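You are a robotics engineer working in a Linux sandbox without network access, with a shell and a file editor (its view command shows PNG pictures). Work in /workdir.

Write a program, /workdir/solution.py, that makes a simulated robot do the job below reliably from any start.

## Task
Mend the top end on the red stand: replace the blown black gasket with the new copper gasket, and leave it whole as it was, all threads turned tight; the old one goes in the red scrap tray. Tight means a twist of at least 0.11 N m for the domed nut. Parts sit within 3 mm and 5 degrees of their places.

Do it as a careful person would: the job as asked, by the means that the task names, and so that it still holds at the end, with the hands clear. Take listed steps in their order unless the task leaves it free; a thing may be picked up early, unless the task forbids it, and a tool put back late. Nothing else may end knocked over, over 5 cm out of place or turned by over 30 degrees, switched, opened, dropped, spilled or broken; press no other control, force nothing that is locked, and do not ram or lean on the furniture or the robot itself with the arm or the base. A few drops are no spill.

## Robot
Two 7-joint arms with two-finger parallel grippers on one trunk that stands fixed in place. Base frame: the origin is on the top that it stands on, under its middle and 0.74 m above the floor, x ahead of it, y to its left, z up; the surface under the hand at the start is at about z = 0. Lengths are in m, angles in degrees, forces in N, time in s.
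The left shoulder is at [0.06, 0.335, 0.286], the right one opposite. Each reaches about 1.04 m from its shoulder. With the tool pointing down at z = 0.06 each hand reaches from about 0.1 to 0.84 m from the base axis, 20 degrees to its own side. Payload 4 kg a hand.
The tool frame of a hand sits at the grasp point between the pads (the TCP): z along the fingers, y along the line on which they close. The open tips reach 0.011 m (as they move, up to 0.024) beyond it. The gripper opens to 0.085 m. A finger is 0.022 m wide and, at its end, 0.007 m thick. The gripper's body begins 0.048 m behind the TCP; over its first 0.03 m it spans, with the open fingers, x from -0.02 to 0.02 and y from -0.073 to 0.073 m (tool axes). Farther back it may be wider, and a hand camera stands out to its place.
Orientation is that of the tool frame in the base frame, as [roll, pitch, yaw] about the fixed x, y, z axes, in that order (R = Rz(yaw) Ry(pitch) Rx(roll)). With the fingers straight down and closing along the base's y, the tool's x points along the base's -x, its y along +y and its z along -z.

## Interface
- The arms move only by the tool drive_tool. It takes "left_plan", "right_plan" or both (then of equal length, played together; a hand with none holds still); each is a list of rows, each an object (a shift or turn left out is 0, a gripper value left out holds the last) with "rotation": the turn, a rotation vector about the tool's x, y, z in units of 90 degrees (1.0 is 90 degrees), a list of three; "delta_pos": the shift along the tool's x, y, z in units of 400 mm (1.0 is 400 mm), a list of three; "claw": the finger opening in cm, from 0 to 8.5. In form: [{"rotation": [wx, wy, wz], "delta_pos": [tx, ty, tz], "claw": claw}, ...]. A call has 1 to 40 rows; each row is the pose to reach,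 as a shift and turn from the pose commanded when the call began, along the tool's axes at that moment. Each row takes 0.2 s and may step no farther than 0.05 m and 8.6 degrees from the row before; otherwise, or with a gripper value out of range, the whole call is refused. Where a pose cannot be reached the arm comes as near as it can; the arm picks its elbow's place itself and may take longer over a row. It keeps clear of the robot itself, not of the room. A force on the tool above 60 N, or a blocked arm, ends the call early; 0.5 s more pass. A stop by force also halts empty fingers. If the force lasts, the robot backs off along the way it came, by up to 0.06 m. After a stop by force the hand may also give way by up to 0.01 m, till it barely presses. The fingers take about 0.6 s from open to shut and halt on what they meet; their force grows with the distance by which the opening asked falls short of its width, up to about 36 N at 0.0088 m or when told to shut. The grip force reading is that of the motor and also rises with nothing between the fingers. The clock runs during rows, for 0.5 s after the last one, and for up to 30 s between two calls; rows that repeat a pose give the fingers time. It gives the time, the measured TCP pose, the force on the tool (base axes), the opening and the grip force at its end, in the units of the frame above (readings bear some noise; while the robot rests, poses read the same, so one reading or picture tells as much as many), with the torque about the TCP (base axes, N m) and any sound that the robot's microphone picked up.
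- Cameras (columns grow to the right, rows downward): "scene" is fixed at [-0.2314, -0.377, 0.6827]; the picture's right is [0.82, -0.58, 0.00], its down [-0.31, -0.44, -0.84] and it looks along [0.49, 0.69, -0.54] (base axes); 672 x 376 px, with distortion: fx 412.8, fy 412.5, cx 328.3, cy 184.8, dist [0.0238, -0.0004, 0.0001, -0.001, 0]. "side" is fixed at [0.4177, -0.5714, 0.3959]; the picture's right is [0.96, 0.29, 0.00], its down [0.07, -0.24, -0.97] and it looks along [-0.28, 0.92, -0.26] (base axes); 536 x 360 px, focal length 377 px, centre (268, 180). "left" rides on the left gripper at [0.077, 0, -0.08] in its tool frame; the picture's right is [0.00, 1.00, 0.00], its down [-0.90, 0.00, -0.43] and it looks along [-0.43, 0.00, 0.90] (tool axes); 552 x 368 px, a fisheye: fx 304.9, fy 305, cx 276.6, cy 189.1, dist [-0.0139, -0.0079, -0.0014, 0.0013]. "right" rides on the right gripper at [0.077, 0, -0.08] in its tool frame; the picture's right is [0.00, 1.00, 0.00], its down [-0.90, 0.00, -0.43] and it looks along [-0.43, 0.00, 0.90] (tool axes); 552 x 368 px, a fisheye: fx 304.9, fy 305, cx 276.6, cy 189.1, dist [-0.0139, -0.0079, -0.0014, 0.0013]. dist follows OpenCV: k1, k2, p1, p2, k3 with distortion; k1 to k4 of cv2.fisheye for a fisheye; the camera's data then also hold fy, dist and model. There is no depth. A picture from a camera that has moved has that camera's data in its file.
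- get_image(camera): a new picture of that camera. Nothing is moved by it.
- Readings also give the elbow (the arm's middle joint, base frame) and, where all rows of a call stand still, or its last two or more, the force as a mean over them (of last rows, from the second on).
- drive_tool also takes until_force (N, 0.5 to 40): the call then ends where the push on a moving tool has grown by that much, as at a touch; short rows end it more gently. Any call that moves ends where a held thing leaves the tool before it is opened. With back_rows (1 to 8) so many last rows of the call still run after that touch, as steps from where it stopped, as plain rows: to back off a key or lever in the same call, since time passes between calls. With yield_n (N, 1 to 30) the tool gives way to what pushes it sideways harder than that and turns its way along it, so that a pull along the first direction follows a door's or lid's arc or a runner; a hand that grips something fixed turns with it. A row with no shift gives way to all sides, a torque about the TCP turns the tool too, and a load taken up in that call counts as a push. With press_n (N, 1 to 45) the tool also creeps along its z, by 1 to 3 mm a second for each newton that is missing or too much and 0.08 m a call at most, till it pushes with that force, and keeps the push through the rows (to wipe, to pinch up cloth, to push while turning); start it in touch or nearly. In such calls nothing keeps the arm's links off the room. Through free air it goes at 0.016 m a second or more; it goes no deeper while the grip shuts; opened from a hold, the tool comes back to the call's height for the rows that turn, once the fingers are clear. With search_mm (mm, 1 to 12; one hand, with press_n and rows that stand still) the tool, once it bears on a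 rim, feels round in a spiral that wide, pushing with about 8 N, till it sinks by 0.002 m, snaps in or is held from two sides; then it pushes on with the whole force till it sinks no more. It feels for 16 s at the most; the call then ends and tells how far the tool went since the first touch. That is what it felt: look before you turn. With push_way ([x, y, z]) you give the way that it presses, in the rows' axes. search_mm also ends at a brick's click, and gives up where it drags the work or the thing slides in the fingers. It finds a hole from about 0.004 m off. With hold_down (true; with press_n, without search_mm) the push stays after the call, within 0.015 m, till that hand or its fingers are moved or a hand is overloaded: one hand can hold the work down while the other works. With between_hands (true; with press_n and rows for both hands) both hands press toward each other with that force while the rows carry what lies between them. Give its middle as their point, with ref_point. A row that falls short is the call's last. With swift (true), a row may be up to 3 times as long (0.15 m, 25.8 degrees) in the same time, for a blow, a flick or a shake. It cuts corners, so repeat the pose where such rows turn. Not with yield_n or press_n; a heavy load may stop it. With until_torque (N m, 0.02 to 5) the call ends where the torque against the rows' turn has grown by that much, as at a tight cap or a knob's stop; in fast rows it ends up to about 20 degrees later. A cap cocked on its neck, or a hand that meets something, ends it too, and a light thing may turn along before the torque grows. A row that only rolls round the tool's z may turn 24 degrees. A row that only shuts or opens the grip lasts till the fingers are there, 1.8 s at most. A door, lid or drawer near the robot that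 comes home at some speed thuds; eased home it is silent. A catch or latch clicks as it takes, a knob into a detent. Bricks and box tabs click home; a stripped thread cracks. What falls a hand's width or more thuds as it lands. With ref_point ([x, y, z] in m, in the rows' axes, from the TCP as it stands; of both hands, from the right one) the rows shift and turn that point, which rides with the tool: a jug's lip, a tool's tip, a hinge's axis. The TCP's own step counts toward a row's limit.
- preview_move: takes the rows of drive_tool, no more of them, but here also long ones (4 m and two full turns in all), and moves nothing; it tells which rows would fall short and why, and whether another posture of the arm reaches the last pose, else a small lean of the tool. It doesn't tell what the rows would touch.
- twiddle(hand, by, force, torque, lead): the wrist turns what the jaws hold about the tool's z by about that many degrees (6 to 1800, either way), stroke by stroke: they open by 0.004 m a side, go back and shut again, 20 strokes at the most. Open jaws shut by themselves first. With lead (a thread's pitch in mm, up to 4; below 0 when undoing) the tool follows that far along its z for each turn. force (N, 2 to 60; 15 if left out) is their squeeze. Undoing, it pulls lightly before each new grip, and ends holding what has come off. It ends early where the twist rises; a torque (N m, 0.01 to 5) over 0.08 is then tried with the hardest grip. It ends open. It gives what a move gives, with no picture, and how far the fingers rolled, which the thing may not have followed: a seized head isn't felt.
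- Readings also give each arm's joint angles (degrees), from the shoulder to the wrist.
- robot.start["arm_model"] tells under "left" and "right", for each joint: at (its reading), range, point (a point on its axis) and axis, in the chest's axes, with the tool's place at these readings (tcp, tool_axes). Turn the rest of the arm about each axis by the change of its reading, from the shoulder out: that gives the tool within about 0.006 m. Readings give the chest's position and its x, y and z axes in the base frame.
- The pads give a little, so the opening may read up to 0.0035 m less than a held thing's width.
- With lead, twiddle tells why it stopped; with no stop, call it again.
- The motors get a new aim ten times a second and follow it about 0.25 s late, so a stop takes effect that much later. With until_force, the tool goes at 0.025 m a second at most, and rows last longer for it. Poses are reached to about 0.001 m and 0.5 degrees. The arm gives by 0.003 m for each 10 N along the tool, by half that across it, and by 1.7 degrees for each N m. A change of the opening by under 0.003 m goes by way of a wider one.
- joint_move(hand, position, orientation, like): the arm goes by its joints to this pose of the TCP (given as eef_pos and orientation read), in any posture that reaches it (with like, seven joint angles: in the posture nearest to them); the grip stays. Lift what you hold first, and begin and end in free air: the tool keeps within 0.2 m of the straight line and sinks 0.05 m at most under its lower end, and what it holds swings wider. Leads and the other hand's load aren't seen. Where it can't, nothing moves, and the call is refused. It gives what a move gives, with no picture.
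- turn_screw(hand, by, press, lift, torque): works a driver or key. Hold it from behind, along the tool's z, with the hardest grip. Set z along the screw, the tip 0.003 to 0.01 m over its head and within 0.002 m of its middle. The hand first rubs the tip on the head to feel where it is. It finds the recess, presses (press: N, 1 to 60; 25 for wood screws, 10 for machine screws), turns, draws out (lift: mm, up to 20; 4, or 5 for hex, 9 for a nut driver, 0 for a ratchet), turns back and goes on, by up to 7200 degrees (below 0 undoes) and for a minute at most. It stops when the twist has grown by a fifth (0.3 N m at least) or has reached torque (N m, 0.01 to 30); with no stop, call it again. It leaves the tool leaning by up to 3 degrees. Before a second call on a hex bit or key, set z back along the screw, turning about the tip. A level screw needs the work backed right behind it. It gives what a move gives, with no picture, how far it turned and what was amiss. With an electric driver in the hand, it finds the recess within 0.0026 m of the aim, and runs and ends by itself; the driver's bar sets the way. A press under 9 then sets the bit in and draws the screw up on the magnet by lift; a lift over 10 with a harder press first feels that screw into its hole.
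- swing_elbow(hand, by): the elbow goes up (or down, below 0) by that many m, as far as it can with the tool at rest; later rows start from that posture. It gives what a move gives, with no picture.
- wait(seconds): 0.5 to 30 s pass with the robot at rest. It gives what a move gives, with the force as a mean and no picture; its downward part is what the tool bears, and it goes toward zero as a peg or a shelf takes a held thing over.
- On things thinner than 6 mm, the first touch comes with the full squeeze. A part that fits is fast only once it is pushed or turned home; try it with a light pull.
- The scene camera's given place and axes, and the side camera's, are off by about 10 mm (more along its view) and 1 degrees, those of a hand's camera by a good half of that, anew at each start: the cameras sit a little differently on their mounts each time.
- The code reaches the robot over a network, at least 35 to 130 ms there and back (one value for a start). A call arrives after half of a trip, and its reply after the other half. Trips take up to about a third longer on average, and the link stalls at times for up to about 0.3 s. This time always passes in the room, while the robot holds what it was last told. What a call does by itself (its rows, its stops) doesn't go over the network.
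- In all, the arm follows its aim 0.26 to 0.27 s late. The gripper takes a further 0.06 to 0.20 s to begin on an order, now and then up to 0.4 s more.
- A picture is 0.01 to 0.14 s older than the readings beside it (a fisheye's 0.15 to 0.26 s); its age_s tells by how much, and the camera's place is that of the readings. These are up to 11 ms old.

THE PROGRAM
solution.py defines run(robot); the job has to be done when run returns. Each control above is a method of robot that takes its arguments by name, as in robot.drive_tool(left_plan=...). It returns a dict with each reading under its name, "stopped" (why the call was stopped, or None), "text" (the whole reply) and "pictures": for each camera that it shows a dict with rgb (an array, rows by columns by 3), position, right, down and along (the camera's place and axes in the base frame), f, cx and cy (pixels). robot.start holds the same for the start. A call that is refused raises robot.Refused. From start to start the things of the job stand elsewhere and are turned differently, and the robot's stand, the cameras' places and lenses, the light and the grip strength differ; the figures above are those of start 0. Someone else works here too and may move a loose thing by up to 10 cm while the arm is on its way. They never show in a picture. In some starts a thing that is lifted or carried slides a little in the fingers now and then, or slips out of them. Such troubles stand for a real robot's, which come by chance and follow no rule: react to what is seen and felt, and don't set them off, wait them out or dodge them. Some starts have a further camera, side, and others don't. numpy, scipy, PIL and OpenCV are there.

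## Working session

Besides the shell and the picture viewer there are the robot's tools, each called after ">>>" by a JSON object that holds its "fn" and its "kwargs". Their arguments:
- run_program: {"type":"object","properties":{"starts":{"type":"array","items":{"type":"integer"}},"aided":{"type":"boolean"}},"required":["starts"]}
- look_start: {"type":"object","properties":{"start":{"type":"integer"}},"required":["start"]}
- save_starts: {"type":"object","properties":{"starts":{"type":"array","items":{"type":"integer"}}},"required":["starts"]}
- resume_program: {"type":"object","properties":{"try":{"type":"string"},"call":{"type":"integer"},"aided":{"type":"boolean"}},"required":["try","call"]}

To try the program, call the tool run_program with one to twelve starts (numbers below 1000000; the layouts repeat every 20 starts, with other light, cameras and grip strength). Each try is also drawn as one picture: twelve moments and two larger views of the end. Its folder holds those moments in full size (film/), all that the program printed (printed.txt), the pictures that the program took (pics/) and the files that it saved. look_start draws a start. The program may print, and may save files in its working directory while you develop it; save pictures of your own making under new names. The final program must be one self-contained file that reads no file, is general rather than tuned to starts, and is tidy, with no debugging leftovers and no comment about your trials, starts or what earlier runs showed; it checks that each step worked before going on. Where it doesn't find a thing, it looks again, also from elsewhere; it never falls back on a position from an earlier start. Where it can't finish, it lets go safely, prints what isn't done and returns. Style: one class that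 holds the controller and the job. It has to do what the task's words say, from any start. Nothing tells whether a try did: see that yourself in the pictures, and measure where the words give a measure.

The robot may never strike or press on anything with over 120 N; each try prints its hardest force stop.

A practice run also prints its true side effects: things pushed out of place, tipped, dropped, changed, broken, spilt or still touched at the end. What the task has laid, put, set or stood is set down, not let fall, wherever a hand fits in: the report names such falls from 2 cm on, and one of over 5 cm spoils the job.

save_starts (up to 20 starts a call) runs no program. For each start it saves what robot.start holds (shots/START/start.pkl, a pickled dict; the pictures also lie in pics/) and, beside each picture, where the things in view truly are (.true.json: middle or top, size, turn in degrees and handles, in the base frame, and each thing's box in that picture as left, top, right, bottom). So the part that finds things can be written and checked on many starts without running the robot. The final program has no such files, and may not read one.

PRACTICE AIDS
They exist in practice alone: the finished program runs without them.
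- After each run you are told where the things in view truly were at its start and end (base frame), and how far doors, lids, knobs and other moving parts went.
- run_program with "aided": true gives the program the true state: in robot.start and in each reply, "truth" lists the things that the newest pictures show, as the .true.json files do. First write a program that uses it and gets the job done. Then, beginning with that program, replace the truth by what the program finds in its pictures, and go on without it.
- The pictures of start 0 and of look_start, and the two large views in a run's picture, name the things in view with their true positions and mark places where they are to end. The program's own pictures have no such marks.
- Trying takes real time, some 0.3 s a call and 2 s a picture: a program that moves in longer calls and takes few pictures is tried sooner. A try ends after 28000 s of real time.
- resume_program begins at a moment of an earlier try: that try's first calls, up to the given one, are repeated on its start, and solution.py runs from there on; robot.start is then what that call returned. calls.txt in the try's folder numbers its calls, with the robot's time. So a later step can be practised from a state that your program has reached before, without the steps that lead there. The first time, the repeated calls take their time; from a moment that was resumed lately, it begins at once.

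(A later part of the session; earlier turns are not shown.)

```bash
cd /workdir; grep -n "^#" runs/016_start47/log.txt | tail -n 3 | cut -c1-330; grep -n "^#" runs/014_start57/log.txt | sed -E 's/F\[.*J\[/J[/' | awk 'NR>120' | grep -v "unscrew\|park_nut" | cut -c1-170 | tail -n 70; tail -n 30 runs/014_start57/log.txt | cut -c1-220; cat layouts.txt | head -30
```

```text
106:#85 654.6 grip n2 [271.3,37.5,29.5] h88.9 F[0.2,0.1,0.4] M[-0.02,-0.02,0.0] o77.2 g0.0    J[42.9,42.7,-25.3,110.0,31.5,34.3,0.0]
107:#86 656.0  n4 [271.7,38.3,60.2] h88.9 F[0.0,-0.1,0.2] M[0.02,-0.04,-0.01] o77.2 g0.0    J[41.0,39.4,-28.1,108.8,28.8,38.8,2.3]
108:#87 657.8  n0 [271.8,37.9,59.8] h88.9 F[0.1,0.5,0.9] M[-0.02,-0.06,0.01] o77.2 g0.1 {'hand': 'right','by': 0.3}   J[57.4,35.8,-3.8,109.5,4.3,34.7,24.9]
204:#209 603.4 grip<take n2 [294.4,-165.4,38.4] h78.2 J[165.1,-41.3,127.5,144.0,88.6,23.9,-36.4]
205:#210 604.9 feel<take n4 [294.8,-165.6,50.7] h78.1 J[162.7,-39.5,124.1,143.4,80.8,24.8,-29.6]
212:#214 606.9 feel<put_down n10 [294.6,-164.9,37.9] h78.1 J[164.8,-42.0,126.6,143.9,88.7,24.9,-36.7]
213:#215 608.3 grip<release n2 [294.6,-164.9,37.9] h78.1 J[164.7,-42.0,126.6,143.9,88.7,24.9,-36.7]
214:#216 610.0 put_down<put_on_new_gasket n5 [295.2,-165.6,88.1] h78.1 J[152.8,-38.2,108.3,141.3,64.4,33.2,-17.1]
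217:#220 612.1 travel<approach n5 [295.0,-164.4,122.9] h77.6 J[145.4,-36.6,96.7,138.4,53.1,39.8,-9.6]
222:#224 613.5 take<put_on_new_gasket n1 [294.9,-164.3,122.8] h77.6 J[145.4,-36.6,96.7,138.4,53.1,39.9,-9.6]
223:#225 618.8 feel<take n23 [294.3,-164.7,38.5] h77.7 J[164.3,-42.3,125.8,144.0,88.7,25.5,-37.4]
224:#226 620.0 grip<take n2 [294.2,-164.7,38.5] h77.7 J[164.4,-42.3,125.8,144.0,88.7,25.6,-37.4]
225:#227 621.5 feel<take n4 [294.6,-164.2,50.4] h77.6 J[162.3,-40.5,122.6,143.4,81.5,26.2,-31.3]
232:#231 623.5 feel<put_down n10 [294.2,-165.2,38.5] h77.7 J[164.0,-42.6,125.1,144.0,88.5,26.1,-37.3]
233:#232 624.8 grip<release n2 [294.2,-165.2,38.5] h77.7 J[164.0,-42.6,125.1,144.0,88.5,26.1,-37.3]
234:#233 626.5 put_down<put_on_new_gasket n5 [295.1,-164.3,88.4] h77.6 J[152.7,-38.8,107.6,141.1,64.7,34.0,-18.2]
237:#237 628.5 travel<approach n5 [294.2,-164.7,123.3] h77.2 J[145.3,-36.9,96.1,138.6,53.6,40.3,-10.8]
242:#241 629.8 take<put_on_new_gasket n1 [294.4,-164.8,123.2] h76.7 J[145.4,-36.7,96.2,138.6,53.5,40.1,-11.3]
243:#242 635.0 feel<take n23 [293.5,-165.1,38.1] h76.7 J[164.1,-42.9,124.8,144.3,89.7,26.6,-39.7]
244:#243 636.3 grip<take n2 [293.6,-165.2,38.1] h76.7 J[164.0,-42.9,124.8,144.3,89.7,26.6,-39.7]
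245:#244 637.8 feel<take n4 [293.9,-165.9,50.3] h76.7 J[161.9,-40.9,121.8,143.8,82.6,27.0,-33.5]
252:#248 639.8 feel<put_down n10 [294.1,-165.2,37.4] h76.7 J[164.3,-42.8,125.2,144.1,89.6,26.4,-39.4]
253:#249 641.0 grip<release n2 [294.1,-165.2,37.4] h76.7 J[164.2,-42.8,125.2,144.1,89.7,26.4,-39.5]
254:#250 642.9 put_down<put_on_new_gasket n5 [294.8,-165.1,88.1] h76.7 J[152.7,-39.0,107.2,141.4,65.4,34.3,-20.1]
257:#254 644.9 travel<approach n5 [294.0,-164.1,122.6] h76.7 J[145.7,-37.3,95.9,138.7,54.3,40.6,-12.3]
262:#258 646.2 take<put_on_new_gasket n1 [295.0,-164.6,122.2] h76.2 J[145.6,-37.2,96.1,138.6,54.3,40.5,-12.6]
263:#259 651.5 feel<take n23 [294.0,-164.4,38.3] h76.2 J[163.5,-43.6,123.4,144.1,89.4,27.9,-40.2]
264:#260 653.0 grip<take n2 [294.1,-164.4,38.4] h76.2 J[163.6,-43.6,123.4,144.1,89.4,27.9,-40.2]
265:#261 654.4 feel<take n4 [294.5,-164.2,50.1] h76.2 J[161.6,-41.8,120.6,143.5,82.7,28.2,-34.4]
272:#265 656.5 feel<put_down n10 [294.1,-164.4,38.2] h76.2 J[163.9,-43.4,123.9,144.1,89.4,27.6,-40.1]
273:#266 658.0 grip<release n2 [294.0,-164.4,38.2] h76.2 J[163.8,-43.4,123.9,144.1,89.4,27.6,-40.1]
274:#267 659.7 put_down<put_on_new_gasket n5 [293.9,-164.5,88.0] h76.2 J[152.8,-39.4,106.7,141.5,66.0,34.8,-21.6]
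276:#268 660.8 grip<release n2 [294.1,-164.0,88.2] h76.2 J[153.3,-39.5,106.7,141.0,65.2,35.6,-21.1]
277:#269 662.5 put_down<give_up n5 [293.9,-164.8,138.0] h76.2 J[143.2,-37.3,91.0,136.9,50.4,44.8,-10.5]
279:#270 664.5 give_up n7 [294.6,-165.3,299.4] h76.3 J[126.1,-35.2,59.7,116.1,29.8,75.2,1.4]
      preview 30 row 23, 24, 25, 26, 27, 28, 29, 30 (row 23: joint 1 at its end (1 is at the shoulder); short by 0.012 m and 0.
  = lower_onto_studs([185.3,105.8,96.0]/[0.0,0.0,-0.1] 0.021 3) -> False 
#248 639.8 feel<put_down n10 [294.1,-165.2,37.4] h76.7 F[0.3,-0.4,0.1] M[0.0,0.04,-0.02] o21.0 g31.9 {'until_force': 3} STOP stopped in row 5 (right hand): the force on the tool changed by as much as was asked; the comma
#249 641.0 grip<release n2 [294.1,-165.2,37.4] h76.7 F[0.2,-0.9,0.5] M[-0.01,-0.01,0.0] o35.4 g0.0    J[164.2,-42.8,125.2,144.1,89.7,26.4,-39.5]
#250 642.9 put_down<put_on_new_gasket n5 [294.8,-165.1,88.1] h76.7 F[0.1,0.1,-0.4] M[0.04,-0.03,-0.01] o35.4 g0.1    J[152.7,-39.0,107.2,141.4,65.4,34.3,-20.1]
  = put_down() -> None 
      preview 1 row 1 (row 1: joint 1, 4 at its end (1 is at the shoulder); short by 0.013 m and 1.0 degrees; another posture 
#254 644.9 travel<approach n5 [294.0,-164.1,122.6] h76.7 F[1.3,0.1,0.1] M[0.01,-0.03,-0.01] o35.4 g0.1    J[145.7,-37.3,95.9,138.7,54.3,40.6,-12.3]
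   PIC 26 put_on_new_gasket.approach
  = spot(new gasket [310.1,-97.8,19.3] 0.030) -> [310.4,-98.5,20.1]/[0.0,0.0,-13.6] 
      preview 1 row 1 (row 1: joint 4 at its end (1 is at the shoulder); short by 0.025 m and 1.0 degrees; another posture of 
  = approach(new gasket) -> ([310.4,-98.5,20.1]/[0.0,0.0,-13.6] ([294.4,-164.5,37.8] 76.408 10)) 
#258 646.2 take<put_on_new_gasket n1 [295.0,-164.6,122.2] h76.2 F[-0.9,-0.1,0.1] M[0.01,-0.01,0.02] o35.4 g0.0    J[145.6,-37.2,96.1,138.6,54.3,40.5,-12.6]
#259 651.5 feel<take n23 [294.0,-164.4,38.3] h76.2 F[0.3,-0.2,-0.5] M[-0.01,0.01,0.03] o35.4 g0.1 {'until_force': 4.0}   J[163.5,-43.6,123.4,144.1,89.4,27.9,-40.2]
#260 653.0 grip<take n2 [294.1,-164.4,38.4] h76.2 F[0.0,-0.3,0.1] M[-0.01,-0.02,0.03] o21.8 g31.7    J[163.6,-43.6,123.4,144.1,89.4,27.9,-40.2]
#261 654.4 feel<take n4 [294.5,-164.2,50.1] h76.2 F[0.0,-1.0,-0.7] M[-0.03,-0.01,-0.01] o21.8 g31.8 {'until_force': 16}   J[161.6,-41.8,120.6,143.5,82.7,28.2,-34.4]
   PIC 27 take.see_held
  = see_held() -> True [310.9,-97.9,32.1]/[-0.3,-0.0,-13.9] rel [64.3,0.1,29.3]/[169.9,0.0,90.1]
  = take(new gasket [310.4,-98.5,20.1]/[0.0,0.0,-13.6] ([294.4,-164.5,37.8] 76.408 10)) -> True 
      preview 18 row 12, 13, 14, 15, 16, 17, 18 (row 12: joint 1 at its end (1 is at the shoulder); short by 0.033 m and 2.0 de
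      preview 30 row 23, 24, 25, 26, 27, 28, 29, 30 (row 23: joint 1 at its end (1 is at the shoulder); short by 0.012 m and 0.
  = lower_onto_studs([185.3,105.8,96.0]/[0.0,0.0,-0.1] 0.021 3) -> False 
#265 656.5 feel<put_down n10 [294.1,-164.4,38.2] h76.2 F[-0.8,0.4,-0.6] M[-0.04,0.0,0.03] o21.8 g32.4 {'until_force': 3} STOP stopped in row 5 (right hand): the force on the tool changed by as much as was asked; the comm
#266 658.0 grip<release n2 [294.0,-164.4,38.2] h76.2 F[-0.5,-0.1,0.0] M[0.04,-0.03,-0.02] o36.5 g0.1    J[163.8,-43.4,123.9,144.1,89.4,27.6,-40.1]
#267 659.7 put_down<put_on_new_gasket n5 [293.9,-164.5,88.0] h76.2 F[0.5,-0.3,0.2] M[0.04,-0.01,-0.02] o36.5 g0.2    J[152.8,-39.4,106.7,141.5,66.0,34.8,-21.6]
  = put_down() -> None 
#268 660.8 grip<release n2 [294.1,-164.0,88.2] h76.2 F[0.4,0.4,0.5] M[0.0,0.01,-0.02] o50.2 g0.0    J[153.3,-39.5,106.7,141.0,65.2,35.6,-21.1]
#269 662.5 put_down<give_up n5 [293.9,-164.8,138.0] h76.2 F[0.4,0.6,0.2] M[-0.02,0.02,0.01] o50.2 g0.1    J[143.2,-37.3,91.0,136.9,50.4,44.8,-10.5]
  = put_down() -> None 
#270 664.5 give_up n7 [294.6,-165.3,299.4] h76.3 F[-0.3,-0.6,1.3] M[0.0,-0.03,-0.01] o50.2 g0.1    J[126.1,-35.2,59.7,116.1,29.8,75.2,1.4]
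--- 0 [0.3706, 0.4808, 0.4424] [-180.0, 0.0, -180.0] [0.3694, 0.0716, 0.3462] [180.0, 0.0, 180.0] ['scene', 'right', 'left', 'side'] [-0.0001, 0.0001, 0.2858] [-0.2314 -0.377   0.6827]
    black starter ratchet (0.25, -0.15, 0.005) [0.039, 0.039, 0.009] -90.0
    blown black gasket (0.185, 0.195, 0.097) [0.125, 0.071, 0.002] -90.0
    camshaft (0.185, 0.215, 0.151) [0.072, 0.04, 0.04] -90.0
    domed nut (0.161, 0.176, 0.182) [0.017, 0.017, 0.018] -90.0
    domed nut (0.161, 0.234, 0.182) [0.017, 0.017, 0.018] -90.0
    domed nut (0.209, 0.176, 0.182) [0.017, 0.017, 0.018] -90.0
    domed nut (0.209, 0.234, 0.182) [0.017, 0.017, 0.018] -90.0
    finned cylinder head (0.184, 0.208, 0.129) [0.107, 0.094, 0.063] -90.0
    long steel sleeve (0.175, -0.155, 0.02) [0.02, 0.02, 0.04] -90.0
    new copper gasket (0.328, 0.023, 0.021) [0.125, 0.071, 0.002] -78.0
    ramp plate (0.35, -0.15, 0.007) [0.08, 0.08, 0.014] -90.0
    red scrap tray (0.172, 0.015, 0.012) [0.17, 0.125, 0.024] -90.0
    rocker carrier (0.185, 0.205, 0.162) [0.076, 0.066, 0.049] -90.0
    scrap tray (0.172, 0.015, 0.004) [0.164, 0.119] -90.0
    top end leaflet (0.511, 0.147, 0.133) [0.42, 0.193, 0.265] -94.0
    wooden gasket rest (0.325, 0.038, 0.01) [0.1, 0.09, 0.02] -78.0
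--- 1 [0.3084, 0.2157, 0.4572] [180.0, 0.0, -180.0] [0.3716, -0.0576, 0.4605] [-180.0, 0.0, -179.9] ['scene', 'right', 'left', 'side'] [-0.0001, -0.0, 0.2858] [ 0.1442 -0.601   0.703 ]
    blown black gasket (0.285, 0.095, 0.097) [0.125, 0.071, 0.002] -90.0
    camshaft (0.285, 0.115, 0.151) [0.072, 0.04, 0.04] -90.0
    domed nut (0.261, 0.076, 0.182) [0.017, 0.017, 0.018] -90.0
    domed nut (0.261, 0.134, 0.182) [0.017, 0.017, 0.018] -90.0
    domed nut (0.309, 0.076, 0.182) [0.017, 0.017, 0.018] -90.0
    domed nut (0.309, 0.134, 0.182) [0.017, 0.017, 0.018] -90.0
    finned cylinder head (0.284, 0.109, 0.129) [0.107, 0.094, 0.063] -90.0
    new copper gasket (0.415, -0.07, 0.021) [0.125, 0.071, 0.002] -90.0
    rocker carrier (0.285, 0.105, 0.162) [0.076, 0.066, 0.049] -90.0
    scrap tray (0.281, -0.058, 0.004) [0.164, 0.119] -99.0
    top end leaflet (0.596, 0.035, 0.133) [0.42, 0.193, 0.265] -86.0
--- 2 [0.3976, 0.4845, 0.4144] [180.0, 0.1, 180.0] [0.4589, 0.0305, 0.3706] [180.0, 0.0, 180.0] ['scene', 'right', 'left', 'side'] [-0.0, -0.0001, 0.2858] [-0.1045  0.1007  1.0065]
```

View /workdir/start0/pics/000_scene.png

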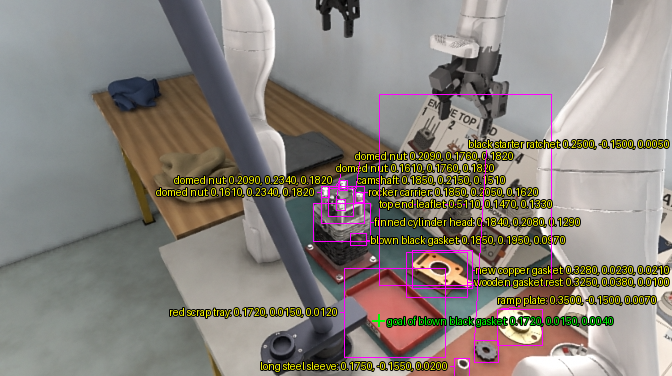

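```bash
cd /workdir; grep "^#" runs/014_start57/log.txt | sed -E 's/F\[.*J\[/J[/' | awk '{k=$3} k!=p{print} {p=k}' | cut -c1-150 | head -90
```

```text
#1 16.0 stow_left_arm<survey n0 [456.2,-57.5,407.2] h-180.0 J[27.8,24.4,-12.0,57.5,5.0,98.5,142.0]
#4 19.7 travel<look_from n14 [249.8,80.1,419.6] h-180.0 J[53.3,20.8,-19.5,61.4,6.9,98.8,109.4]
#6 24.3 stow_left_arm<measure_engine n0 [249.9,80.0,419.7] h-180.0 J[53.3,20.8,-19.5,61.4,6.9,98.8,109.4]
#9 27.2 travel<look_from n10 [186.1,110.4,299.5] h-180.0 J[60.7,22.5,-19.7,81.2,7.6,77.6,99.3]
#30 56.2 travel<measure_stroke n12 [209.4,75.8,224.2] h-59.5 J[88.7,22.3,26.9,96.6,-11.2,63.8,-118.1]
#31 57.1 settle<travel n1 [209.9,76.9,225.4] h-59.5 J[88.7,22.3,26.9,96.3,-11.2,64.0,-118.1]
#34 58.3 take_off_nuts n1 [209.9,77.1,225.2] h-80.4 J[101.2,25.4,45.5,96.8,-19.3,66.0,-131.0]
#35 60.5 feel<take_off_nuts n8 [208.9,76.3,200.8] h-80.2 J[100.3,27.0,44.3,99.4,-20.7,62.3,-129.6]
#36 66.7 unscrew<take_off_nuts n18 [209.3,76.3,201.7] h-139.8 J[25.8,54.7,-88.5,96.8,55.2,84.8,99.6]
#42 121.4 feel<unscrew n3 [209.7,76.9,207.1] h-140.2 J[25.8,52.7,-86.6,95.9,53.0,83.7,101.4]
#43 132.0 unscrew<take_off_nuts n30 [209.4,76.3,207.7] h-139.9 J[26.2,60.0,-95.6,96.1,59.5,91.7,95.8]
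#44 133.2 feel<unscrew n3 [209.4,76.3,207.7] h-139.7 J[26.2,59.9,-95.6,96.1,59.5,91.6,96.1]
#45 143.6 unscrew<take_off_nuts n30 [209.6,77.1,209.9] h-140.3 J[25.7,54.6,-89.6,95.8,54.9,86.2,99.5]
#46 144.8 feel<unscrew n3 [209.8,76.4,215.5] h-140.4 J[25.5,54.1,-89.9,95.4,54.4,86.6,99.7]
#49 150.7 travel<set_down n24 [73.7,141.6,57.1] h150.3 J[55.6,55.4,-56.9,98.8,54.6,58.1,16.9]
#50 151.6 settle<travel n1 [75.7,141.7,58.3] h149.8 J[55.5,55.3,-56.9,98.7,54.4,58.2,16.7]
#52 155.1 feel<set_down n12 [74.3,140.7,25.9] h149.8 J[56.5,57.8,-54.0,100.1,57.4,54.1,14.7]
#53 156.5 grip<release n2 [74.6,141.2,26.0] h149.8 J[56.5,57.8,-54.0,100.0,57.3,54.1,14.8]
#55 158.5 travel<park_nut n6 [74.1,141.4,80.1] h149.8 J[54.7,53.0,-58.1,98.1,51.6,59.5,18.7]
#59 167.2 travel<measure_stroke n38 [161.7,134.2,224.8] h-59.9 J[67.5,27.5,-15.1,87.1,7.3,66.3,-143.8]
#62 168.3 take_off_nuts n1 [162.2,133.9,224.9] h-72.7 J[69.5,27.1,-11.8,87.3,5.6,66.0,-155.1]
#63 170.5 feel<take_off_nuts n8 [162.1,134.0,200.3] h-72.6 J[69.8,28.7,-11.5,89.8,6.0,62.1,-155.2]
#64 177.1 unscrew<take_off_nuts n18 [160.2,133.2,201.8] h-132.0 J[38.0,59.8,-89.5,88.1,59.2,90.4,101.9]
#70 235.2 feel<unscrew n3 [161.2,134.1,206.0] h-131.8 J[38.1,59.0,-89.0,87.6,58.6,90.3,102.7]
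#71 245.9 unscrew<take_off_nuts n30 [160.9,133.6,207.5] h-132.1 J[38.1,55.6,-84.8,87.8,55.3,86.8,104.6]
#72 247.2 feel<unscrew n3 [161.0,133.7,207.5] h-131.6 J[38.0,55.7,-84.9,87.7,55.2,86.9,105.2]
#73 258.1 unscrew<take_off_nuts n30 [162.6,134.4,210.1] h-132.3 J[38.2,55.5,-84.7,87.3,55.2,87.3,104.7]
#74 259.4 feel<unscrew n3 [162.3,134.7,214.8] h-132.4 J[38.2,55.0,-84.9,86.9,54.8,87.6,104.9]
#77 267.4 travel<set_down n35 [185.3,228.2,57.7] h60.1 J[58.0,56.4,-38.6,76.4,36.8,59.7,-42.4]
#78 270.1 feel<set_down n12 [185.5,228.5,26.1] h60.1 J[58.1,59.3,-38.1,77.2,39.2,56.8,-44.0]
#79 271.3 grip<release n2 [185.5,228.4,26.0] h60.1 J[58.1,59.3,-38.1,77.2,39.2,56.8,-44.0]
#81 273.3 travel<park_nut n6 [185.7,228.7,80.0] h60.1 J[57.5,54.9,-39.9,75.3,36.1,62.4,-41.8]
#85 279.9 travel<measure_stroke n27 [209.7,134.1,225.3] h-52.8 J[58.8,29.8,-20.5,84.3,10.5,67.8,-133.6]
#88 281.1 take_off_nuts n2 [209.7,134.0,224.8] h-77.9 J[62.9,28.9,-13.9,84.6,6.9,67.2,-155.7]
#89 283.4 feel<take_off_nuts n8 [209.6,134.0,200.1] h-77.7 J[63.1,30.4,-13.5,87.1,7.3,63.4,-155.8]
#90 290.1 unscrew<take_off_nuts n18 [209.0,133.9,201.7] h-137.6 J[33.7,61.0,-89.8,85.7,60.8,91.7,102.5]
#96 350.2 feel<unscrew n3 [209.0,134.0,206.8] h-137.4 J[33.7,59.6,-88.5,85.1,59.2,90.9,103.9]
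#97 361.4 unscrew<take_off_nuts n30 [209.4,134.4,208.1] h-137.3 J[33.7,59.5,-88.5,84.9,59.1,91.1,104.1]
#98 362.7 feel<unscrew n3 [209.5,134.4,208.1] h-136.9 J[33.6,59.6,-88.5,84.8,59.0,91.0,104.7]
#99 373.9 unscrew<take_off_nuts n30 [209.9,134.8,210.0] h-137.9 J[33.9,58.2,-86.9,84.6,57.9,90.1,104.4]
#100 375.1 feel<unscrew n3 [210.2,133.8,215.1] h-138.0 J[33.8,57.8,-87.1,84.2,57.4,90.6,104.7]
#103 384.0 travel<set_down n39 [280.4,8.7,57.0] h15.0 J[34.7,39.1,-31.8,112.8,33.1,37.2,-72.9]
#104 384.9 settle<travel n1 [281.9,9.3,57.3] h14.9 J[34.6,39.2,-31.9,112.6,33.0,37.4,-72.7]
#105 387.5 feel<set_down n12 [281.9,9.8,26.8] h14.9 J[36.5,42.7,-29.1,113.5,37.0,33.1,-76.1]
#106 388.8 grip<release n2 [281.9,9.9,26.7] h14.9 J[36.6,42.7,-29.1,113.5,37.0,33.1,-76.1]
#108 390.8 travel<park_nut n6 [282.0,9.6,79.7] h14.9 J[32.8,36.9,-34.4,111.5,31.1,40.8,-71.1]
#112 396.4 travel<measure_stroke n23 [162.8,77.3,224.8] h-60.0 J[55.1,22.6,-28.5,97.3,11.8,63.2,-147.1]
#113 397.3 settle<travel n1 [161.4,76.8,225.0] h-60.0 J[55.2,22.5,-28.5,97.5,11.7,63.1,-147.2]
#116 398.4 take_off_nuts n1 [161.2,76.6,225.7] h-74.2 J[62.8,20.9,-17.6,97.7,6.8,62.5,-156.7]
#117 400.8 feel<take_off_nuts n8 [161.8,76.2,200.7] h-74.1 J[63.1,22.6,-17.2,100.4,7.5,58.3,-157.1]
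#118 407.4 unscrew<take_off_nuts n18 [160.6,75.5,202.0] h-133.8 J[30.8,58.8,-95.0,99.4,58.4,89.2,94.7]
#124 462.3 feel<unscrew n3 [161.3,76.4,206.4] h-133.9 J[30.5,53.3,-89.3,98.7,53.7,84.2,99.1]
#125 472.5 unscrew<take_off_nuts n30 [161.1,76.3,207.7] h-134.0 J[30.5,53.0,-89.1,98.6,53.4,84.3,99.2]
#126 473.7 feel<unscrew n3 [161.1,76.3,207.8] h-134.2 J[30.6,52.9,-88.8,98.4,53.2,84.2,99.2]
#127 483.8 unscrew<take_off_nuts n30 [161.2,76.7,209.2] h-133.8 J[30.4,51.5,-87.5,98.4,52.0,82.9,100.7]
#128 485.1 feel<unscrew n3 [161.2,75.7,214.4] h-133.9 J[30.2,51.0,-87.9,98.1,51.5,83.3,100.9]
#131 491.2 travel<set_down n25 [32.3,165.6,56.9] h150.0 J[63.3,55.2,-52.7,93.9,50.5,57.4,16.8]
#132 493.9 feel<set_down n12 [31.4,165.9,26.4] h150.0 J[64.5,57.6,-50.2,94.7,52.9,54.0,15.1]
#133 495.1 grip<release n2 [32.5,165.3,26.3] h150.0 J[64.4,57.6,-50.2,94.8,52.9,54.0,15.2]
#135 497.1 travel<park_nut n6 [31.9,165.3,80.3] h150.0 J[62.9,52.9,-53.7,93.0,47.9,59.5,18.5]
#139 502.1 travel<approach n20 [185.3,107.3,241.5] h89.9 J[41.7,31.9,-51.3,88.6,25.6,71.8,-6.9]
#142 503.3 take<take_off_head n1 [185.2,107.3,241.3] h89.9 J[41.7,31.9,-51.3,88.6,25.6,71.8,-6.9]
#143 508.6 feel<take n23 [185.3,107.2,156.1] h89.9 J[44.3,37.4,-46.7,96.9,30.7,59.2,-11.3]
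#144 510.8 grip<take n2 [185.0,107.2,156.0] h89.9 J[44.3,37.4,-46.7,96.9,30.7,59.3,-11.3]
#145 513.2 feel<take n5 [185.2,107.8,168.9] h89.9 J[44.0,36.5,-47.3,95.6,29.6,61.2,-10.4]
#150 524.2 travel<set_down n22 [320.1,104.8,89.6] h89.9 J[34.3,48.4,-42.9,90.2,37.2,56.6,1.2]
#151 526.9 feel<set_down n12 [319.9,104.7,58.6] h89.9 J[35.4,50.8,-40.7,91.6,39.1,52.8,-0.2]
#152 528.2 grip<release n2 [320.0,104.9,58.7] h89.9 J[35.4,50.8,-40.7,91.6,39.1,52.7,-0.2]
#155 530.3 travel<approach n6 [320.5,105.6,144.7] h89.9 J[33.5,43.9,-44.8,86.5,32.9,63.4,4.7]
#161 536.0 settle<travel n1 [185.9,35.6,219.5] h89.7 J[15.3,17.0,-61.9,116.5,16.3,41.8,4.6]
#164 537.1 take<scrap_old_gasket n1 [185.4,37.1,219.6] h89.8 J[15.8,17.1,-61.7,116.3,16.5,41.9,4.3]
#165 543.4 feel<take n28 [185.9,36.9,113.6] h89.8 J[35.2,26.4,-40.3,126.8,34.3,21.0,-11.5]
#167 545.1 grip<take n2 [185.8,36.9,113.7] h89.9 J[35.2,26.4,-40.3,126.9,34.3,21.0,-11.4]
#168 546.7 feel<take n5 [185.6,36.9,125.7] h89.8 J[32.8,25.2,-43.4,125.9,32.0,23.5,-9.5]
#175 561.5 travel<lay_in_tray n39 [173.4,-33.2,61.1] h-90.5 J[79.0,34.7,8.1,115.5,0.5,44.9,-162.6]
#177 564.4 feel<lay_in_tray n12 [173.6,-33.7,30.1] h-90.5 J[81.6,39.1,11.9,116.6,-3.9,39.9,-158.5]
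#178 565.8 grip<release n2 [173.6,-33.7,30.1] h-90.5 J[81.6,39.1,11.9,116.6,-3.9,39.9,-158.5]
#179 567.5 lay_in_tray<scrap_old_gasket n5 [173.8,-33.6,110.3] h-90.5 J[83.4,28.8,14.1,113.5,-1.8,53.2,-159.3]
#183 576.0 travel<approach n36 [294.8,-166.6,122.8] h78.5 J[140.5,-29.0,104.0,141.5,42.7,25.8,8.7]
#184 576.9 settle<travel n1 [294.5,-167.4,124.1] h78.5 J[139.8,-28.9,103.3,141.6,42.4,26.0,8.9]
#189 579.3 take<put_on_new_gasket n2 [295.3,-164.5,122.5] h79.1 J[147.6,-28.0,106.6,138.4,41.5,31.4,6.4]
#190 580.1 settle<take n1 [295.1,-165.3,122.6] h78.6 J[147.4,-27.8,106.6,138.6,41.4,31.2,6.1]
#191 585.6 feel<take n23 [294.9,-164.8,37.9] h78.6 J[175.2,-34.4,144.3,143.7,85.9,11.3,-31.5]
#192 586.8 grip<take n2 [294.8,-164.8,37.8] h78.6 J[175.2,-34.4,144.3,143.7,85.9,11.3,-31.5]
#193 588.3 feel<take n4 [294.5,-164.4,50.4] h78.7 J[167.3,-35.5,132.1,143.4,77.9,18.3,-25.3]
#197 590.3 feel<put_down n10 [294.2,-164.7,37.3] h78.7 J[167.5,-39.5,131.7,143.9,88.6,20.6,-35.4]
#198 591.8 grip<release n2 [295.4,-165.4,37.1] h78.7 J[167.3,-39.5,131.7,143.8,88.3,20.6,-35.0]
#199 593.5 put_down<put_on_new_gasket n5 [295.7,-164.9,88.2] h78.6 J[153.9,-36.0,111.3,141.1,61.8,30.5,-13.3]
#203 595.5 travel<approach n5 [295.1,-164.4,122.6] h78.6 J[145.7,-34.6,98.9,138.4,50.8,37.7,-5.6]
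#207 596.9 take<put_on_new_gasket n1 [294.6,-164.9,122.5] h78.1 J[145.6,-34.3,99.0,138.6,50.8,37.4,-6.0]
```

```bash
cd /workdir; cat dev/mock2.py; cat dev/mock.py | head -120; cat dev/t2.py
```

```text
from t0 import *
import os
if os.environ.get('SOL'):
    os.makedirs('/tmp/mock',exist_ok=True); os.chdir('/tmp/mock'); exec(open('/workdir/solution.py').read())
import random
class World:
    class Refused(Exception): pass
    def __init__(s,n,P,slip=()):
        s.start=pickle.load(open(f'/workdir/shots/{n%20}/start.pkl','rb')); s.l={k:v for k,v in s.start.items() if k!='pictures'}
        s.p=np.array(s.l['right_eef_pos']); s.R=Rotation.from_euler('xyz',s.l['right_orientation'],degrees=True).as_matrix()
        s.h=s.l['right_joint angles'][6]+bearing(s.p-RIGHT_BASE); s.o=0.085; s.t=0; s.calls=0; s.held=None; s.mz=0; s.E=eng(n); T=things(n); s.maxrot=0
        g=T['new copper gasket']; R=turn('z',g['yaw']+90)
        s.poses={'head':(s.E+up(HEAD_SEAT),np.eye(3)),'old gasket':(s.E+up(GASKET_SEAT),np.eye(3)),'new gasket':(np.array(g['centre'])+R@[0,0.0105,-0.001],R),'scrap tray':(level(T['scrap tray']['top']),turn('z',T['scrap tray']['yaw']+90)),'top end':(s.E,np.eye(3))}
        s.nuts=[{'p':s.E+[x/1000,y/1000,NUT_SEAT],'t':0.} for x,y in STUDS]; s.slip=list(slip); s.log=[]
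    def out(s,stopped=None):
        s.l.update(right_eef_pos=s.p.tolist(),right_orientation=Rotation.from_matrix(s.R).as_euler('xyz',degrees=True).tolist(),right_opening=s.o,right_grasp_force=30 if s.held else 0,stopped=stopped,right_moment=[0,0,s.mz],t=s.t)
        s.l['right_joint angles']=[0]*6+[s.h-bearing(s.p-RIGHT_BASE)]; assert abs(s.l['right_joint angles'][6])<170,s.l['right_joint angles']; return dict(s.l)
    def floor(s,name,p):
        if apart(p,s.E)<0.01: return HEAD_SEAT if name=='head' else GASKET_SEAT
        return 0.004 if apart(p,s.poses['scrap tray'][0])<0.05 else 0
    def letgo(s):
        if isinstance(s.held,dict):
            if s.held['t'] is None: s.log.append(('nut drop',round(s.held['p'][2],4))); s.held['p']=level(s.held['p'])
        elif s.held:
            n=s.held[0]; p,R=s.poses[n]; f=s.floor(n,p); s.log.append((n,round(p[2]-f,4))); s.poses[n]=level(p,f),turn('z',bearing(R[:,0]))
        s.held=None
    def claw(s,o):
        if s.held:
            if o>s.o: s.letgo(); s.o=o
            return
        s.o=o
        if o>0.005: return
        for n in s.nuts:
            if apart(n['p'],s.p)<0.004 and abs(s.p[2]-NUT_GRIP-n['p'][2])<0.006: s.held=n; s.o=NUT_WIDTH; s.dz=s.p[2]-n['p'][2]; return
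        for n,g,w in(('head',HEAD_GRIP,HEAD_WIDTH),('old gasket',TAB_GRIP,TAB_WIDTH),('new gasket',TAB_GRIP,TAB_WIDTH)):
            p,R=s.poses[n]
            if np.linalg.norm(p+R@g-s.p-(0 if n=='head' else 0.017)*s.R[:,2])<0.009: s.held=(n,(p-s.p)@s.R,s.R.T@R); s.o=w; return
    def drive_tool(s,right_plan,until_force=None,until_torque=None,**kw):
        assert 0<len(right_plan)<=40; json.dumps(right_plan); s.calls+=1; s.t+=0.6
        p=np.zeros(3);Q=Rotation.identity();p0,R0=s.p,s.R
        for r in right_plan:
            q=np.array(r['delta_pos'])*.4;W=Rotation.from_rotvec(np.array(r['rotation'])*90,degrees=True); w=(Q.inv()*W).as_rotvec(degrees=True); s.maxrot=max(s.maxrot,np.linalg.norm(r['rotation'])*90)
            assert np.linalg.norm(q-p)<=0.05 and (np.linalg.norm(w)<=8.6 or (np.hypot(*w[:2])<0.5 and abs(w[2])<=24 and np.linalg.norm(q-p)<0.002)),(q-p,w)
            s.t+=max(0.2,np.linalg.norm(q-p)/0.025 if until_force else 0); p,Q=q,W
            s.p=p0+R0@p; s.R=R0@Q.as_matrix(); dh=wrap(bearing(s.R[:,1])+90-s.h); s.h+=dh; s.mz=0
            if 'claw' in r:
                assert 0<=r['claw']<=8.5; s.t+=0.3*(abs(r['claw']/100-s.o)>0.003); s.claw(r['claw']/100)
            force='the force on the tool changed by as much as was asked; the commanded pose now lies on the row\'s line'
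            if isinstance(s.held,dict):
                n=s.held
                if n['t'] is not None:
                    n['t']+=dh; n['p'][2]=NUT_SEAT+PITCH*max(n['t'],0)/360
                    if n['t']<0:
                        s.mz=-n['t']*0.012
                        if until_torque and s.mz>until_torque: return s.out('measured')
                    if n['t']>2230: n['t']=None
                    elif until_force and s.p[2]-s.dz-n['p'][2]>0.002: s.p[2]=n['p'][2]+s.dz+0.002; return s.out(force)
                else:
                    f=THREAD_START if any(apart(s.p,s.E+[x/1000,y/1000,0])<0.003 for x,y in STUDS) else 0
                    n['p']=s.p-up(s.dz)
                    if n['p'][2]<=f+1e-4 and f and dh<0: n['t']=2200.
                    if n['p'][2]<f and until_force: s.p[2]=f+s.dz; n['p'][2]=f; return s.out(force)
            elif s.held:
                n,a,b=s.held; s.poses[n]=s.p+s.R@a,s.R@b; f=s.floor(n,s.poses[n][0])
                if s.poses[n][0][2]<f-0.0005:
                    assert until_force,(n,s.poses[n][0]); s.p[2]+=f-s.poses[n][0][2]; s.poses[n]=s.p+s.R@a,s.R@b; return s.out(force)
            if s.held and s.slip and s.t>s.slip[0] and s.p[2]>0.235 and not (isinstance(s.held,dict) and s.held['t'] is not None):
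                s.slip.pop(0); s.letgo(); s.o=0; return s.out('the held thing left the tool; measured')
        return s.out()
    def joint_move(s,**k): json.dumps(k); return s.out()
    def preview_move(s,right_plan): assert len(right_plan)<=40; json.dumps(right_plan); return {}
    def get_image(s,camera): return {'pictures':{'right':s.pic}}
class M(TopEndRepair):
    def look(s):
        if not s.queue: return 'mock'
        p=s.queue.pop(0); s.world.pic=p; keep=s.reading; s.reading=p; v=super().look(); s.reading=keep; return v
    def best_fit(s,v,m,g,free):
        if v!='mock': return super().best_fit(v,m,g,free)
        return s.world.poses[m['name']]
    def spot(s,v,m,near,r):
        if v!='mock': return super().spot(v,m,near,r)
        p=s.world.poses[m['name']]; return p if apart(p[0],near)<r else None
    def domes(s,v,near,r): return sorted([level(n['p']) for n in s.world.nuts if n['p'][2]<0.01 and apart(n['p'],near)<r],key=lambda p:apart(p,near))
if __name__=='__main__':
  for a in sys.argv[1:]:
    n,*slip=map(int,a.split(',')); P=load(f'012_start{n}'); w=World(n,P,slip); c=M(Spy(w) if os.environ.get('SOL') else w); c.world=w; c.queue=P[:6]; c.repair(); print(n,round(w.t),w.calls,round(w.maxrot),w.log,[round(x['t'] or 0) for x in w.nuts])
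import pickle,sys,json,os,glob,numpy as np,importlib.util
from scipy.spatial.transform import Rotation as Rot
class R:
    class Refused(Exception): pass
    def __init__(s,n):
        s.start=pickle.load(open(f'/workdir/shots/{n}/start.pkl','rb')); s.l={k:v for k,v in s.start.items() if k not in('pictures',)}
        tr={}
        for f in glob.glob(f'/workdir/shots/{n}/pics/*.true.json'):
            for x in json.load(open(f))['things']: tr[x['name']+str(x.get('centre'))]=x
        s.start['truth']=list(tr.values()); s.l['stopped']=None; s.l['text']=''; s.rows=0
    def drive_tool(s,right_plan=None,left_plan=None,**kw):
        if right_plan:
            assert len(right_plan)<=40
            p=np.zeros(3);Q=Rot.identity()
            for r in right_plan:
                q=np.array(r['delta_pos'])*.4;W=Rot.from_rotvec(np.array(r['rotation'])*90,degrees=True); w=(Q.inv()*W).as_rotvec(degrees=True)
                assert np.linalg.norm(q-p)<=0.05 and (np.linalg.norm(w)<=8.6 or (np.hypot(*w[:2])<0.01 and abs(w[2])<=24 and np.linalg.norm(q-p)<0.002)),(q-p,w)
                p,Q=q,W; s.rows+=1
                if 'claw' in r: s.l['right_opening']=r['claw']/100
            R0=Rot.from_euler('xyz',s.l['right_orientation'],degrees=True)
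            s.l['right_eef_pos']=(s.l['right_eef_pos']+R0.apply(p)).tolist(); s.l['right_orientation']=(R0*Q).as_euler('xyz',degrees=True).tolist()
        return s.l
    def joint_move(s,**k): return s.l
    def wait(s,**k): return s.l
    def twiddle(s,**k): return s.l
    def preview_move(s,**k): return {}
    def get_image(s,camera): return {'pictures':{camera:{}},'truth':s.start['truth']}
if __name__=='__main__':
    spec=importlib.util.spec_from_file_location('sol','/workdir/solution.py');m=importlib.util.module_from_spec(spec);spec.loader.exec_module(m)
    os.makedirs('/tmp/mock',exist_ok=True);os.chdir('/tmp/mock'); m.held=lambda d,w:True; m.near=lambda t,n,p:{'centre':p}
    for n in sys.argv[1:]:
        r=R(int(n)); m.run(r); L=open('log.txt').read().split('\n'); print(n,r.rows*0.2,[l[l.index('['):][:-14] for l in L if 'spot' in l]); print('\n'.join(L[-6:])[-400:] if 'Trace' in ''.join(L) else '')
from t0 import *
S=pickle.load(open('S.pkl','rb'))
def setup(s):
    P=load(f'012_start{s}'); c=ctl(P[0]); c.mount,c.engine,c.poses,c.bench,c.taken=S[s]; c.poses=dict(c.poses); c.gasket_seat=raised(c.engine,GASKET_SEAT); return c,P,tags(P)
def gtrue(x):
    R=turn('z',x['yaw']+90); return np.array(x['centre'])+R@[0,0.0105,-0.001],R
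def truth(v,m):
    if m is HEAD:
        x=tr(v,'rocker carrier'); return x and (np.array(x['centre'])-up(0.065),turn('z',x['yaw']+90))
    if m is TRAY:
        x=tr(v,'scrap tray'); return x and (level(x['top']),turn('z',x['yaw']+90))
    x=tr(v,'new copper gasket' if m is NEW_GASKET else 'blown black gasket'); return x and gtrue(x)
def rep(c,v,m,pose,t):
    T=truth(v,m)
    if pose is None: return f"{v['tag']}:{m['name']} NONE {time.time()-t:.1f}s"
    e='' if not T else f"{((pose[0]-T[0])*1e3).round(1).tolist()} {Rotation.from_matrix(pose[1]@T[1].T).as_rotvec(degrees=True).round(1).tolist()}"
    return f"{v['tag']}:{m['name'][:3]} {c.agreement(v,m,pose):.2f} {e} {time.time()-t:.1f}s".replace(', ',',')
if __name__=='__main__':
  for s in (1,23,50,19,17,24,46):
    c,P,D=setup(s); print('--',s)
    for k,m in (('stack_above',HEAD),('stackset',HEAD),('parked',HEAD),('stackhome',HEAD),('old_above',OLD_GASKET),('old_left',TRAY),('old_left',OLD_GASKET),('new_above',NEW_GASKET),('new_above2',NEW_GASKET),('end',OLD_GASKET)):
        if k not in D: continue
        v=view(c,D[k]); T=truth(v,m); t=time.time()
        near=(T[0] if T else c.poses[m['name']][0])+[0.002,-0.002,0]
        pose=c.spot(v,m,near,0.03); print('  ',rep(c,v,m,pose,t))
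```

```bash
cd /workdir; for s in 48 64 60; do echo == $s; grep -B1 -A3 "feel<run_down" runs/014_start$s/log.txt | sed -E 's/ +J\[[^]]*\]//; s/stopped in row ([0-9]+) \(right hand\): the (.{22}).*/r\1 \2/' | cut -c1-170 | head -24; done; grep -h "feel<unscrew" runs/014_start{48,60}/log.txt | sed -E 's/ +J\[[^]]*\]//; s/stopped in row ([0-9]+) \(right hand\): the (.{22}).*/r\1 \2/' | cut -c1-170
```

```text
== 48
#323 783.1 run_down<put_on_nut n13 [208.9,226.0,207.1] h-75.3 F[-0.4,-7.2,1.9] M[-0.1,0.01,-0.02] o13.8 g27.5 {'until_torque': 0.1}
#324 784.4 feel<run_down n3 [208.9,226.0,207.1] h-75.4 F[0.7,-6.0,-2.8] M[-0.05,0.02,0.01] o13.8 g28.1 {'until_force': 5}
  = run_down(nut 1) -> 0 
  = choose_spot(dict .) -> ([295.1,255.2,27.5] -15.000 0) 
#327 786.4 travel<set_down n23 [207.2,230.3,239.9] h-75.2 F[0.4,0.0,0.0] M[-0.03,-0.04,0.02] o0.2 g21.0  STOP r5 held thing left the to
== 64
#282 671.7 run_down<put_on_nut n13 [209.1,74.8,206.8] h-80.4 F[2.0,-1.2,2.2] M[-0.01,-0.01,0.03] o14.1 g29.4 {'until_torque': 0.1}
#283 672.9 feel<run_down n3 [209.1,74.8,206.8] h-80.1 F[1.7,1.0,-3.0] M[0.03,-0.02,-0.01] o14.1 g28.8 {'until_force': 5}
  = run_down(nut 1) -> 0 
  = choose_spot(dict .) -> ([296.1,104.4,27.5] -30.000 0) 
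#286 674.6 travel<set_down n22 [208.7,74.9,236.4] h-80.1 F[-0.5,-0.5,-0.6] M[0.0,0.01,0.0] o0.0 g21.7  STOP r5 held thing left the to
== 60
#287 721.1 run_down<put_on_nut n13 [208.8,177.4,207.1] h-76.9 F[-3.9,-1.6,-0.5] M[-0.04,0.12,0.01] o14.0 g20.7 {'until_torque': 0.1}
#288 722.6 feel<run_down n3 [208.8,177.5,207.1] h-76.8 F[-2.4,1.4,0.3] M[0.06,0.07,-0.03] o14.0 g21.2 {'until_force': 5} STOP r3 force on the tool chan
#289 729.0 run_down<put_on_nut n16 [209.8,176.7,206.3] h-136.4 F[-1.1,2.2,-0.2] M[0.04,0.02,-0.03] o14.0 g20.6
#290 734.0 run_down<put_on_nut n13 [208.7,177.0,205.3] h-76.6 F[-2.2,2.1,-0.3] M[0.11,0.0,0.04] o14.0 g20.3 {'until_torque': 0.1}
#291 740.2 run_down<put_on_nut n16 [209.5,176.6,205.9] h-136.3 F[-1.7,2.5,-0.2] M[0.05,0.02,0.02] o14.0 g20.6
--
#331 848.5 run_down<put_on_nut n8 [161.6,233.0,206.0] h-64.0 F[0.8,-7.4,1.9] M[-0.16,-0.03,0.01] o13.8 g20.2 {'until_torque': 0.1}
#332 849.8 feel<run_down n3 [161.6,233.1,206.0] h-63.9 F[-1.9,-6.4,-2.5] M[-0.12,0.01,-0.03] o13.8 g20.9 {'until_force': 5}
  = run_down(nut 2) -> 0 
  = choose_spot(dict .) -> ([297.1,205.4,27.5] -30.000 0) 
#335 851.8 travel<set_down n21 [162.7,237.0,239.1] h-63.6 F[-0.3,0.1,0.6] M[-0.03,-0.05,0.03] o0.0 g14.7  STOP r5 held thing left the to
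#41 124.1 feel<unscrew n3 [209.3,226.6,207.8] h-134.9 F[2.8,0.3,0.2] M[-0.05,0.02,0.04] o13.8 g27.5 {'until_force': 6} STOP r3 force on the tool chan
#43 136.5 feel<unscrew n3 [208.9,226.0,208.6] h-134.9 F[1.0,-1.7,-0.5] M[-0.06,-0.05,-0.01] o13.8 g28.1 {'until_force': 6} STOP r3 force on the tool chan
#45 149.8 feel<unscrew n3 [207.5,226.1,214.7] h-135.0 F[-0.1,-1.5,1.0] M[0.0,0.01,0.02] o13.8 g27.8 {'until_force': 6}
#98 298.9 feel<unscrew n3 [161.0,284.3,206.2] h30.0 F[-0.1,0.3,0.5] M[-0.03,0.02,0.03] o13.8 g27.9 {'until_force': 6} STOP r3 force on the tool chan
#100 304.2 feel<unscrew n3 [160.5,284.0,205.8] h30.4 F[-0.8,0.1,-0.3] M[-0.05,0.01,0.04] o13.8 g28.3 {'until_force': 6} STOP r3 force on the tool chan
#102 309.4 feel<unscrew n3 [161.0,284.3,207.1] h29.9 F[1.9,-1.2,-0.3] M[-0.03,-0.03,-0.01] o13.8 g28.0 {'until_force': 6} STOP r3 force on the tool chan
#104 314.7 feel<unscrew n3 [161.1,284.3,206.6] h30.5 F[-1.1,0.8,0.2] M[0.0,0.04,0.02] o13.8 g27.8 {'until_force': 6} STOP r3 force on the tool chan
#106 319.8 feel<unscrew n3 [160.5,283.7,207.2] h30.0 F[1.2,-0.8,1.0] M[-0.03,-0.01,0.01] o13.8 g28.1 {'until_force': 6} STOP r3 force on the tool chan
#108 325.2 feel<unscrew n3 [160.2,283.6,208.7] h30.1 F[-0.9,0.5,-0.2] M[-0.07,0.01,0.01] o13.8 g27.6 {'until_force': 6} STOP r3 force on the tool chan
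#110 331.2 feel<unscrew n3 [161.3,283.8,212.3] h30.1 F[-0.3,-0.2,-1.2] M[0.02,0.04,-0.01] o13.8 g28.1 {'until_force': 6}
#141 431.9 feel<unscrew n3 [208.9,284.1,208.1] h-133.7 F[2.7,-2.3,-1.0] M[-0.07,-0.02,-0.01] o14.0 g28.0 {'until_force': 6} STOP r3 force on the tool chan
#143 445.4 feel<unscrew n3 [209.3,284.5,207.0] h-133.4 F[1.8,2.7,-0.4] M[0.01,-0.07,0.03] o14.0 g27.7 {'until_force': 6} STOP r3 force on the tool chan
#145 458.7 feel<unscrew n3 [207.8,283.9,214.4] h-133.6 F[-0.5,1.1,1.1] M[0.03,-0.03,-0.07] o14.0 g27.8 {'until_force': 6}
#178 562.5 feel<unscrew n3 [161.3,225.2,207.9] h111.6 F[-0.5,-4.4,-0.2] M[-0.05,-0.04,0.0] o13.8 g27.5 {'until_force': 6} STOP r3 force on the tool chan
#180 571.0 feel<unscrew n3 [161.3,225.1,208.1] h111.6 F[-0.3,-3.2,0.2] M[-0.09,0.06,-0.01] o13.8 g27.6 {'until_force': 6} STOP r3 force on the tool chan
#182 579.1 feel<unscrew n3 [160.7,226.5,214.8] h110.9 F[-0.4,0.6,0.6] M[0.02,0.0,0.01] o13.8 g27.7 {'until_force': 6}
#42 117.7 feel<unscrew n3 [209.8,176.6,206.1] h-135.6 F[-3.3,-0.2,-0.7] M[-0.05,0.01,-0.03] o14.1 g20.7 {'until_force': 6} STOP r3 force on the tool chan
#44 130.0 feel<unscrew n3 [209.0,176.1,206.8] h-135.7 F[-5.1,-3.6,-1.2] M[-0.03,0.04,-0.01] o14.1 g20.8 {'until_force': 6} STOP r3 force on the tool chan
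#46 143.2 feel<unscrew n3 [210.3,176.5,215.6] h-136.1 F[-0.5,0.0,-0.8] M[0.01,0.01,-0.01] o14.1 g21.3 {'until_force': 6}
#77 248.7 feel<unscrew n3 [160.8,234.5,207.0] h116.7 F[-3.9,1.0,-1.5] M[0.02,0.04,0.02] o13.9 g21.3 {'until_force': 6} STOP r3 force on the tool chan
#79 257.6 feel<unscrew n3 [160.8,234.5,207.9] h116.7 F[-3.1,-2.8,-1.4] M[-0.03,0.0,0.03] o13.9 g20.7 {'until_force': 6} STOP r3 force on the tool chan
#81 266.8 feel<unscrew n3 [162.9,233.2,214.7] h116.0 F[-0.2,0.0,-0.2] M[-0.04,-0.01,0.03] o13.9 g20.9 {'until_force': 6}
#108 359.9 feel<unscrew n3 [208.9,233.6,206.5] h-134.2 F[-3.7,-3.0,-2.2] M[-0.08,0.03,0.03] o14.0 g20.8 {'until_force': 6} STOP r3 force on the tool chan
#110 373.2 feel<unscrew n3 [209.3,234.2,208.2] h-134.4 F[-3.3,-0.6,0.1] M[-0.04,0.0,0.0] o14.0 g20.8 {'until_force': 6} STOP r3 force on the tool chan
#112 385.9 feel<unscrew n3 [210.6,233.9,215.1] h-135.1 F[0.1,-0.2,0.5] M[-0.04,0.0,-0.03] o14.0 g20.8 {'until_force': 6}
#140 482.5 feel<unscrew n3 [160.7,175.4,206.4] h-130.8 F[-4.6,-2.2,-1.8] M[-0.05,0.02,0.0] o14.1 g20.7 {'until_force': 6} STOP r3 force on the tool chan
#142 495.1 feel<unscrew n3 [160.4,175.4,208.6] h-131.1 F[-4.4,-2.6,-2.3] M[-0.09,0.1,0.02] o14.1 g21.1 {'until_force': 6} STOP r3 force on the tool chan
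#144 507.6 feel<unscrew n3 [161.0,174.9,216.5] h-131.6 F[-0.9,0.4,-0.2] M[0.01,0.01,0.02] o14.1 g20.9 {'until_force': 6}
```

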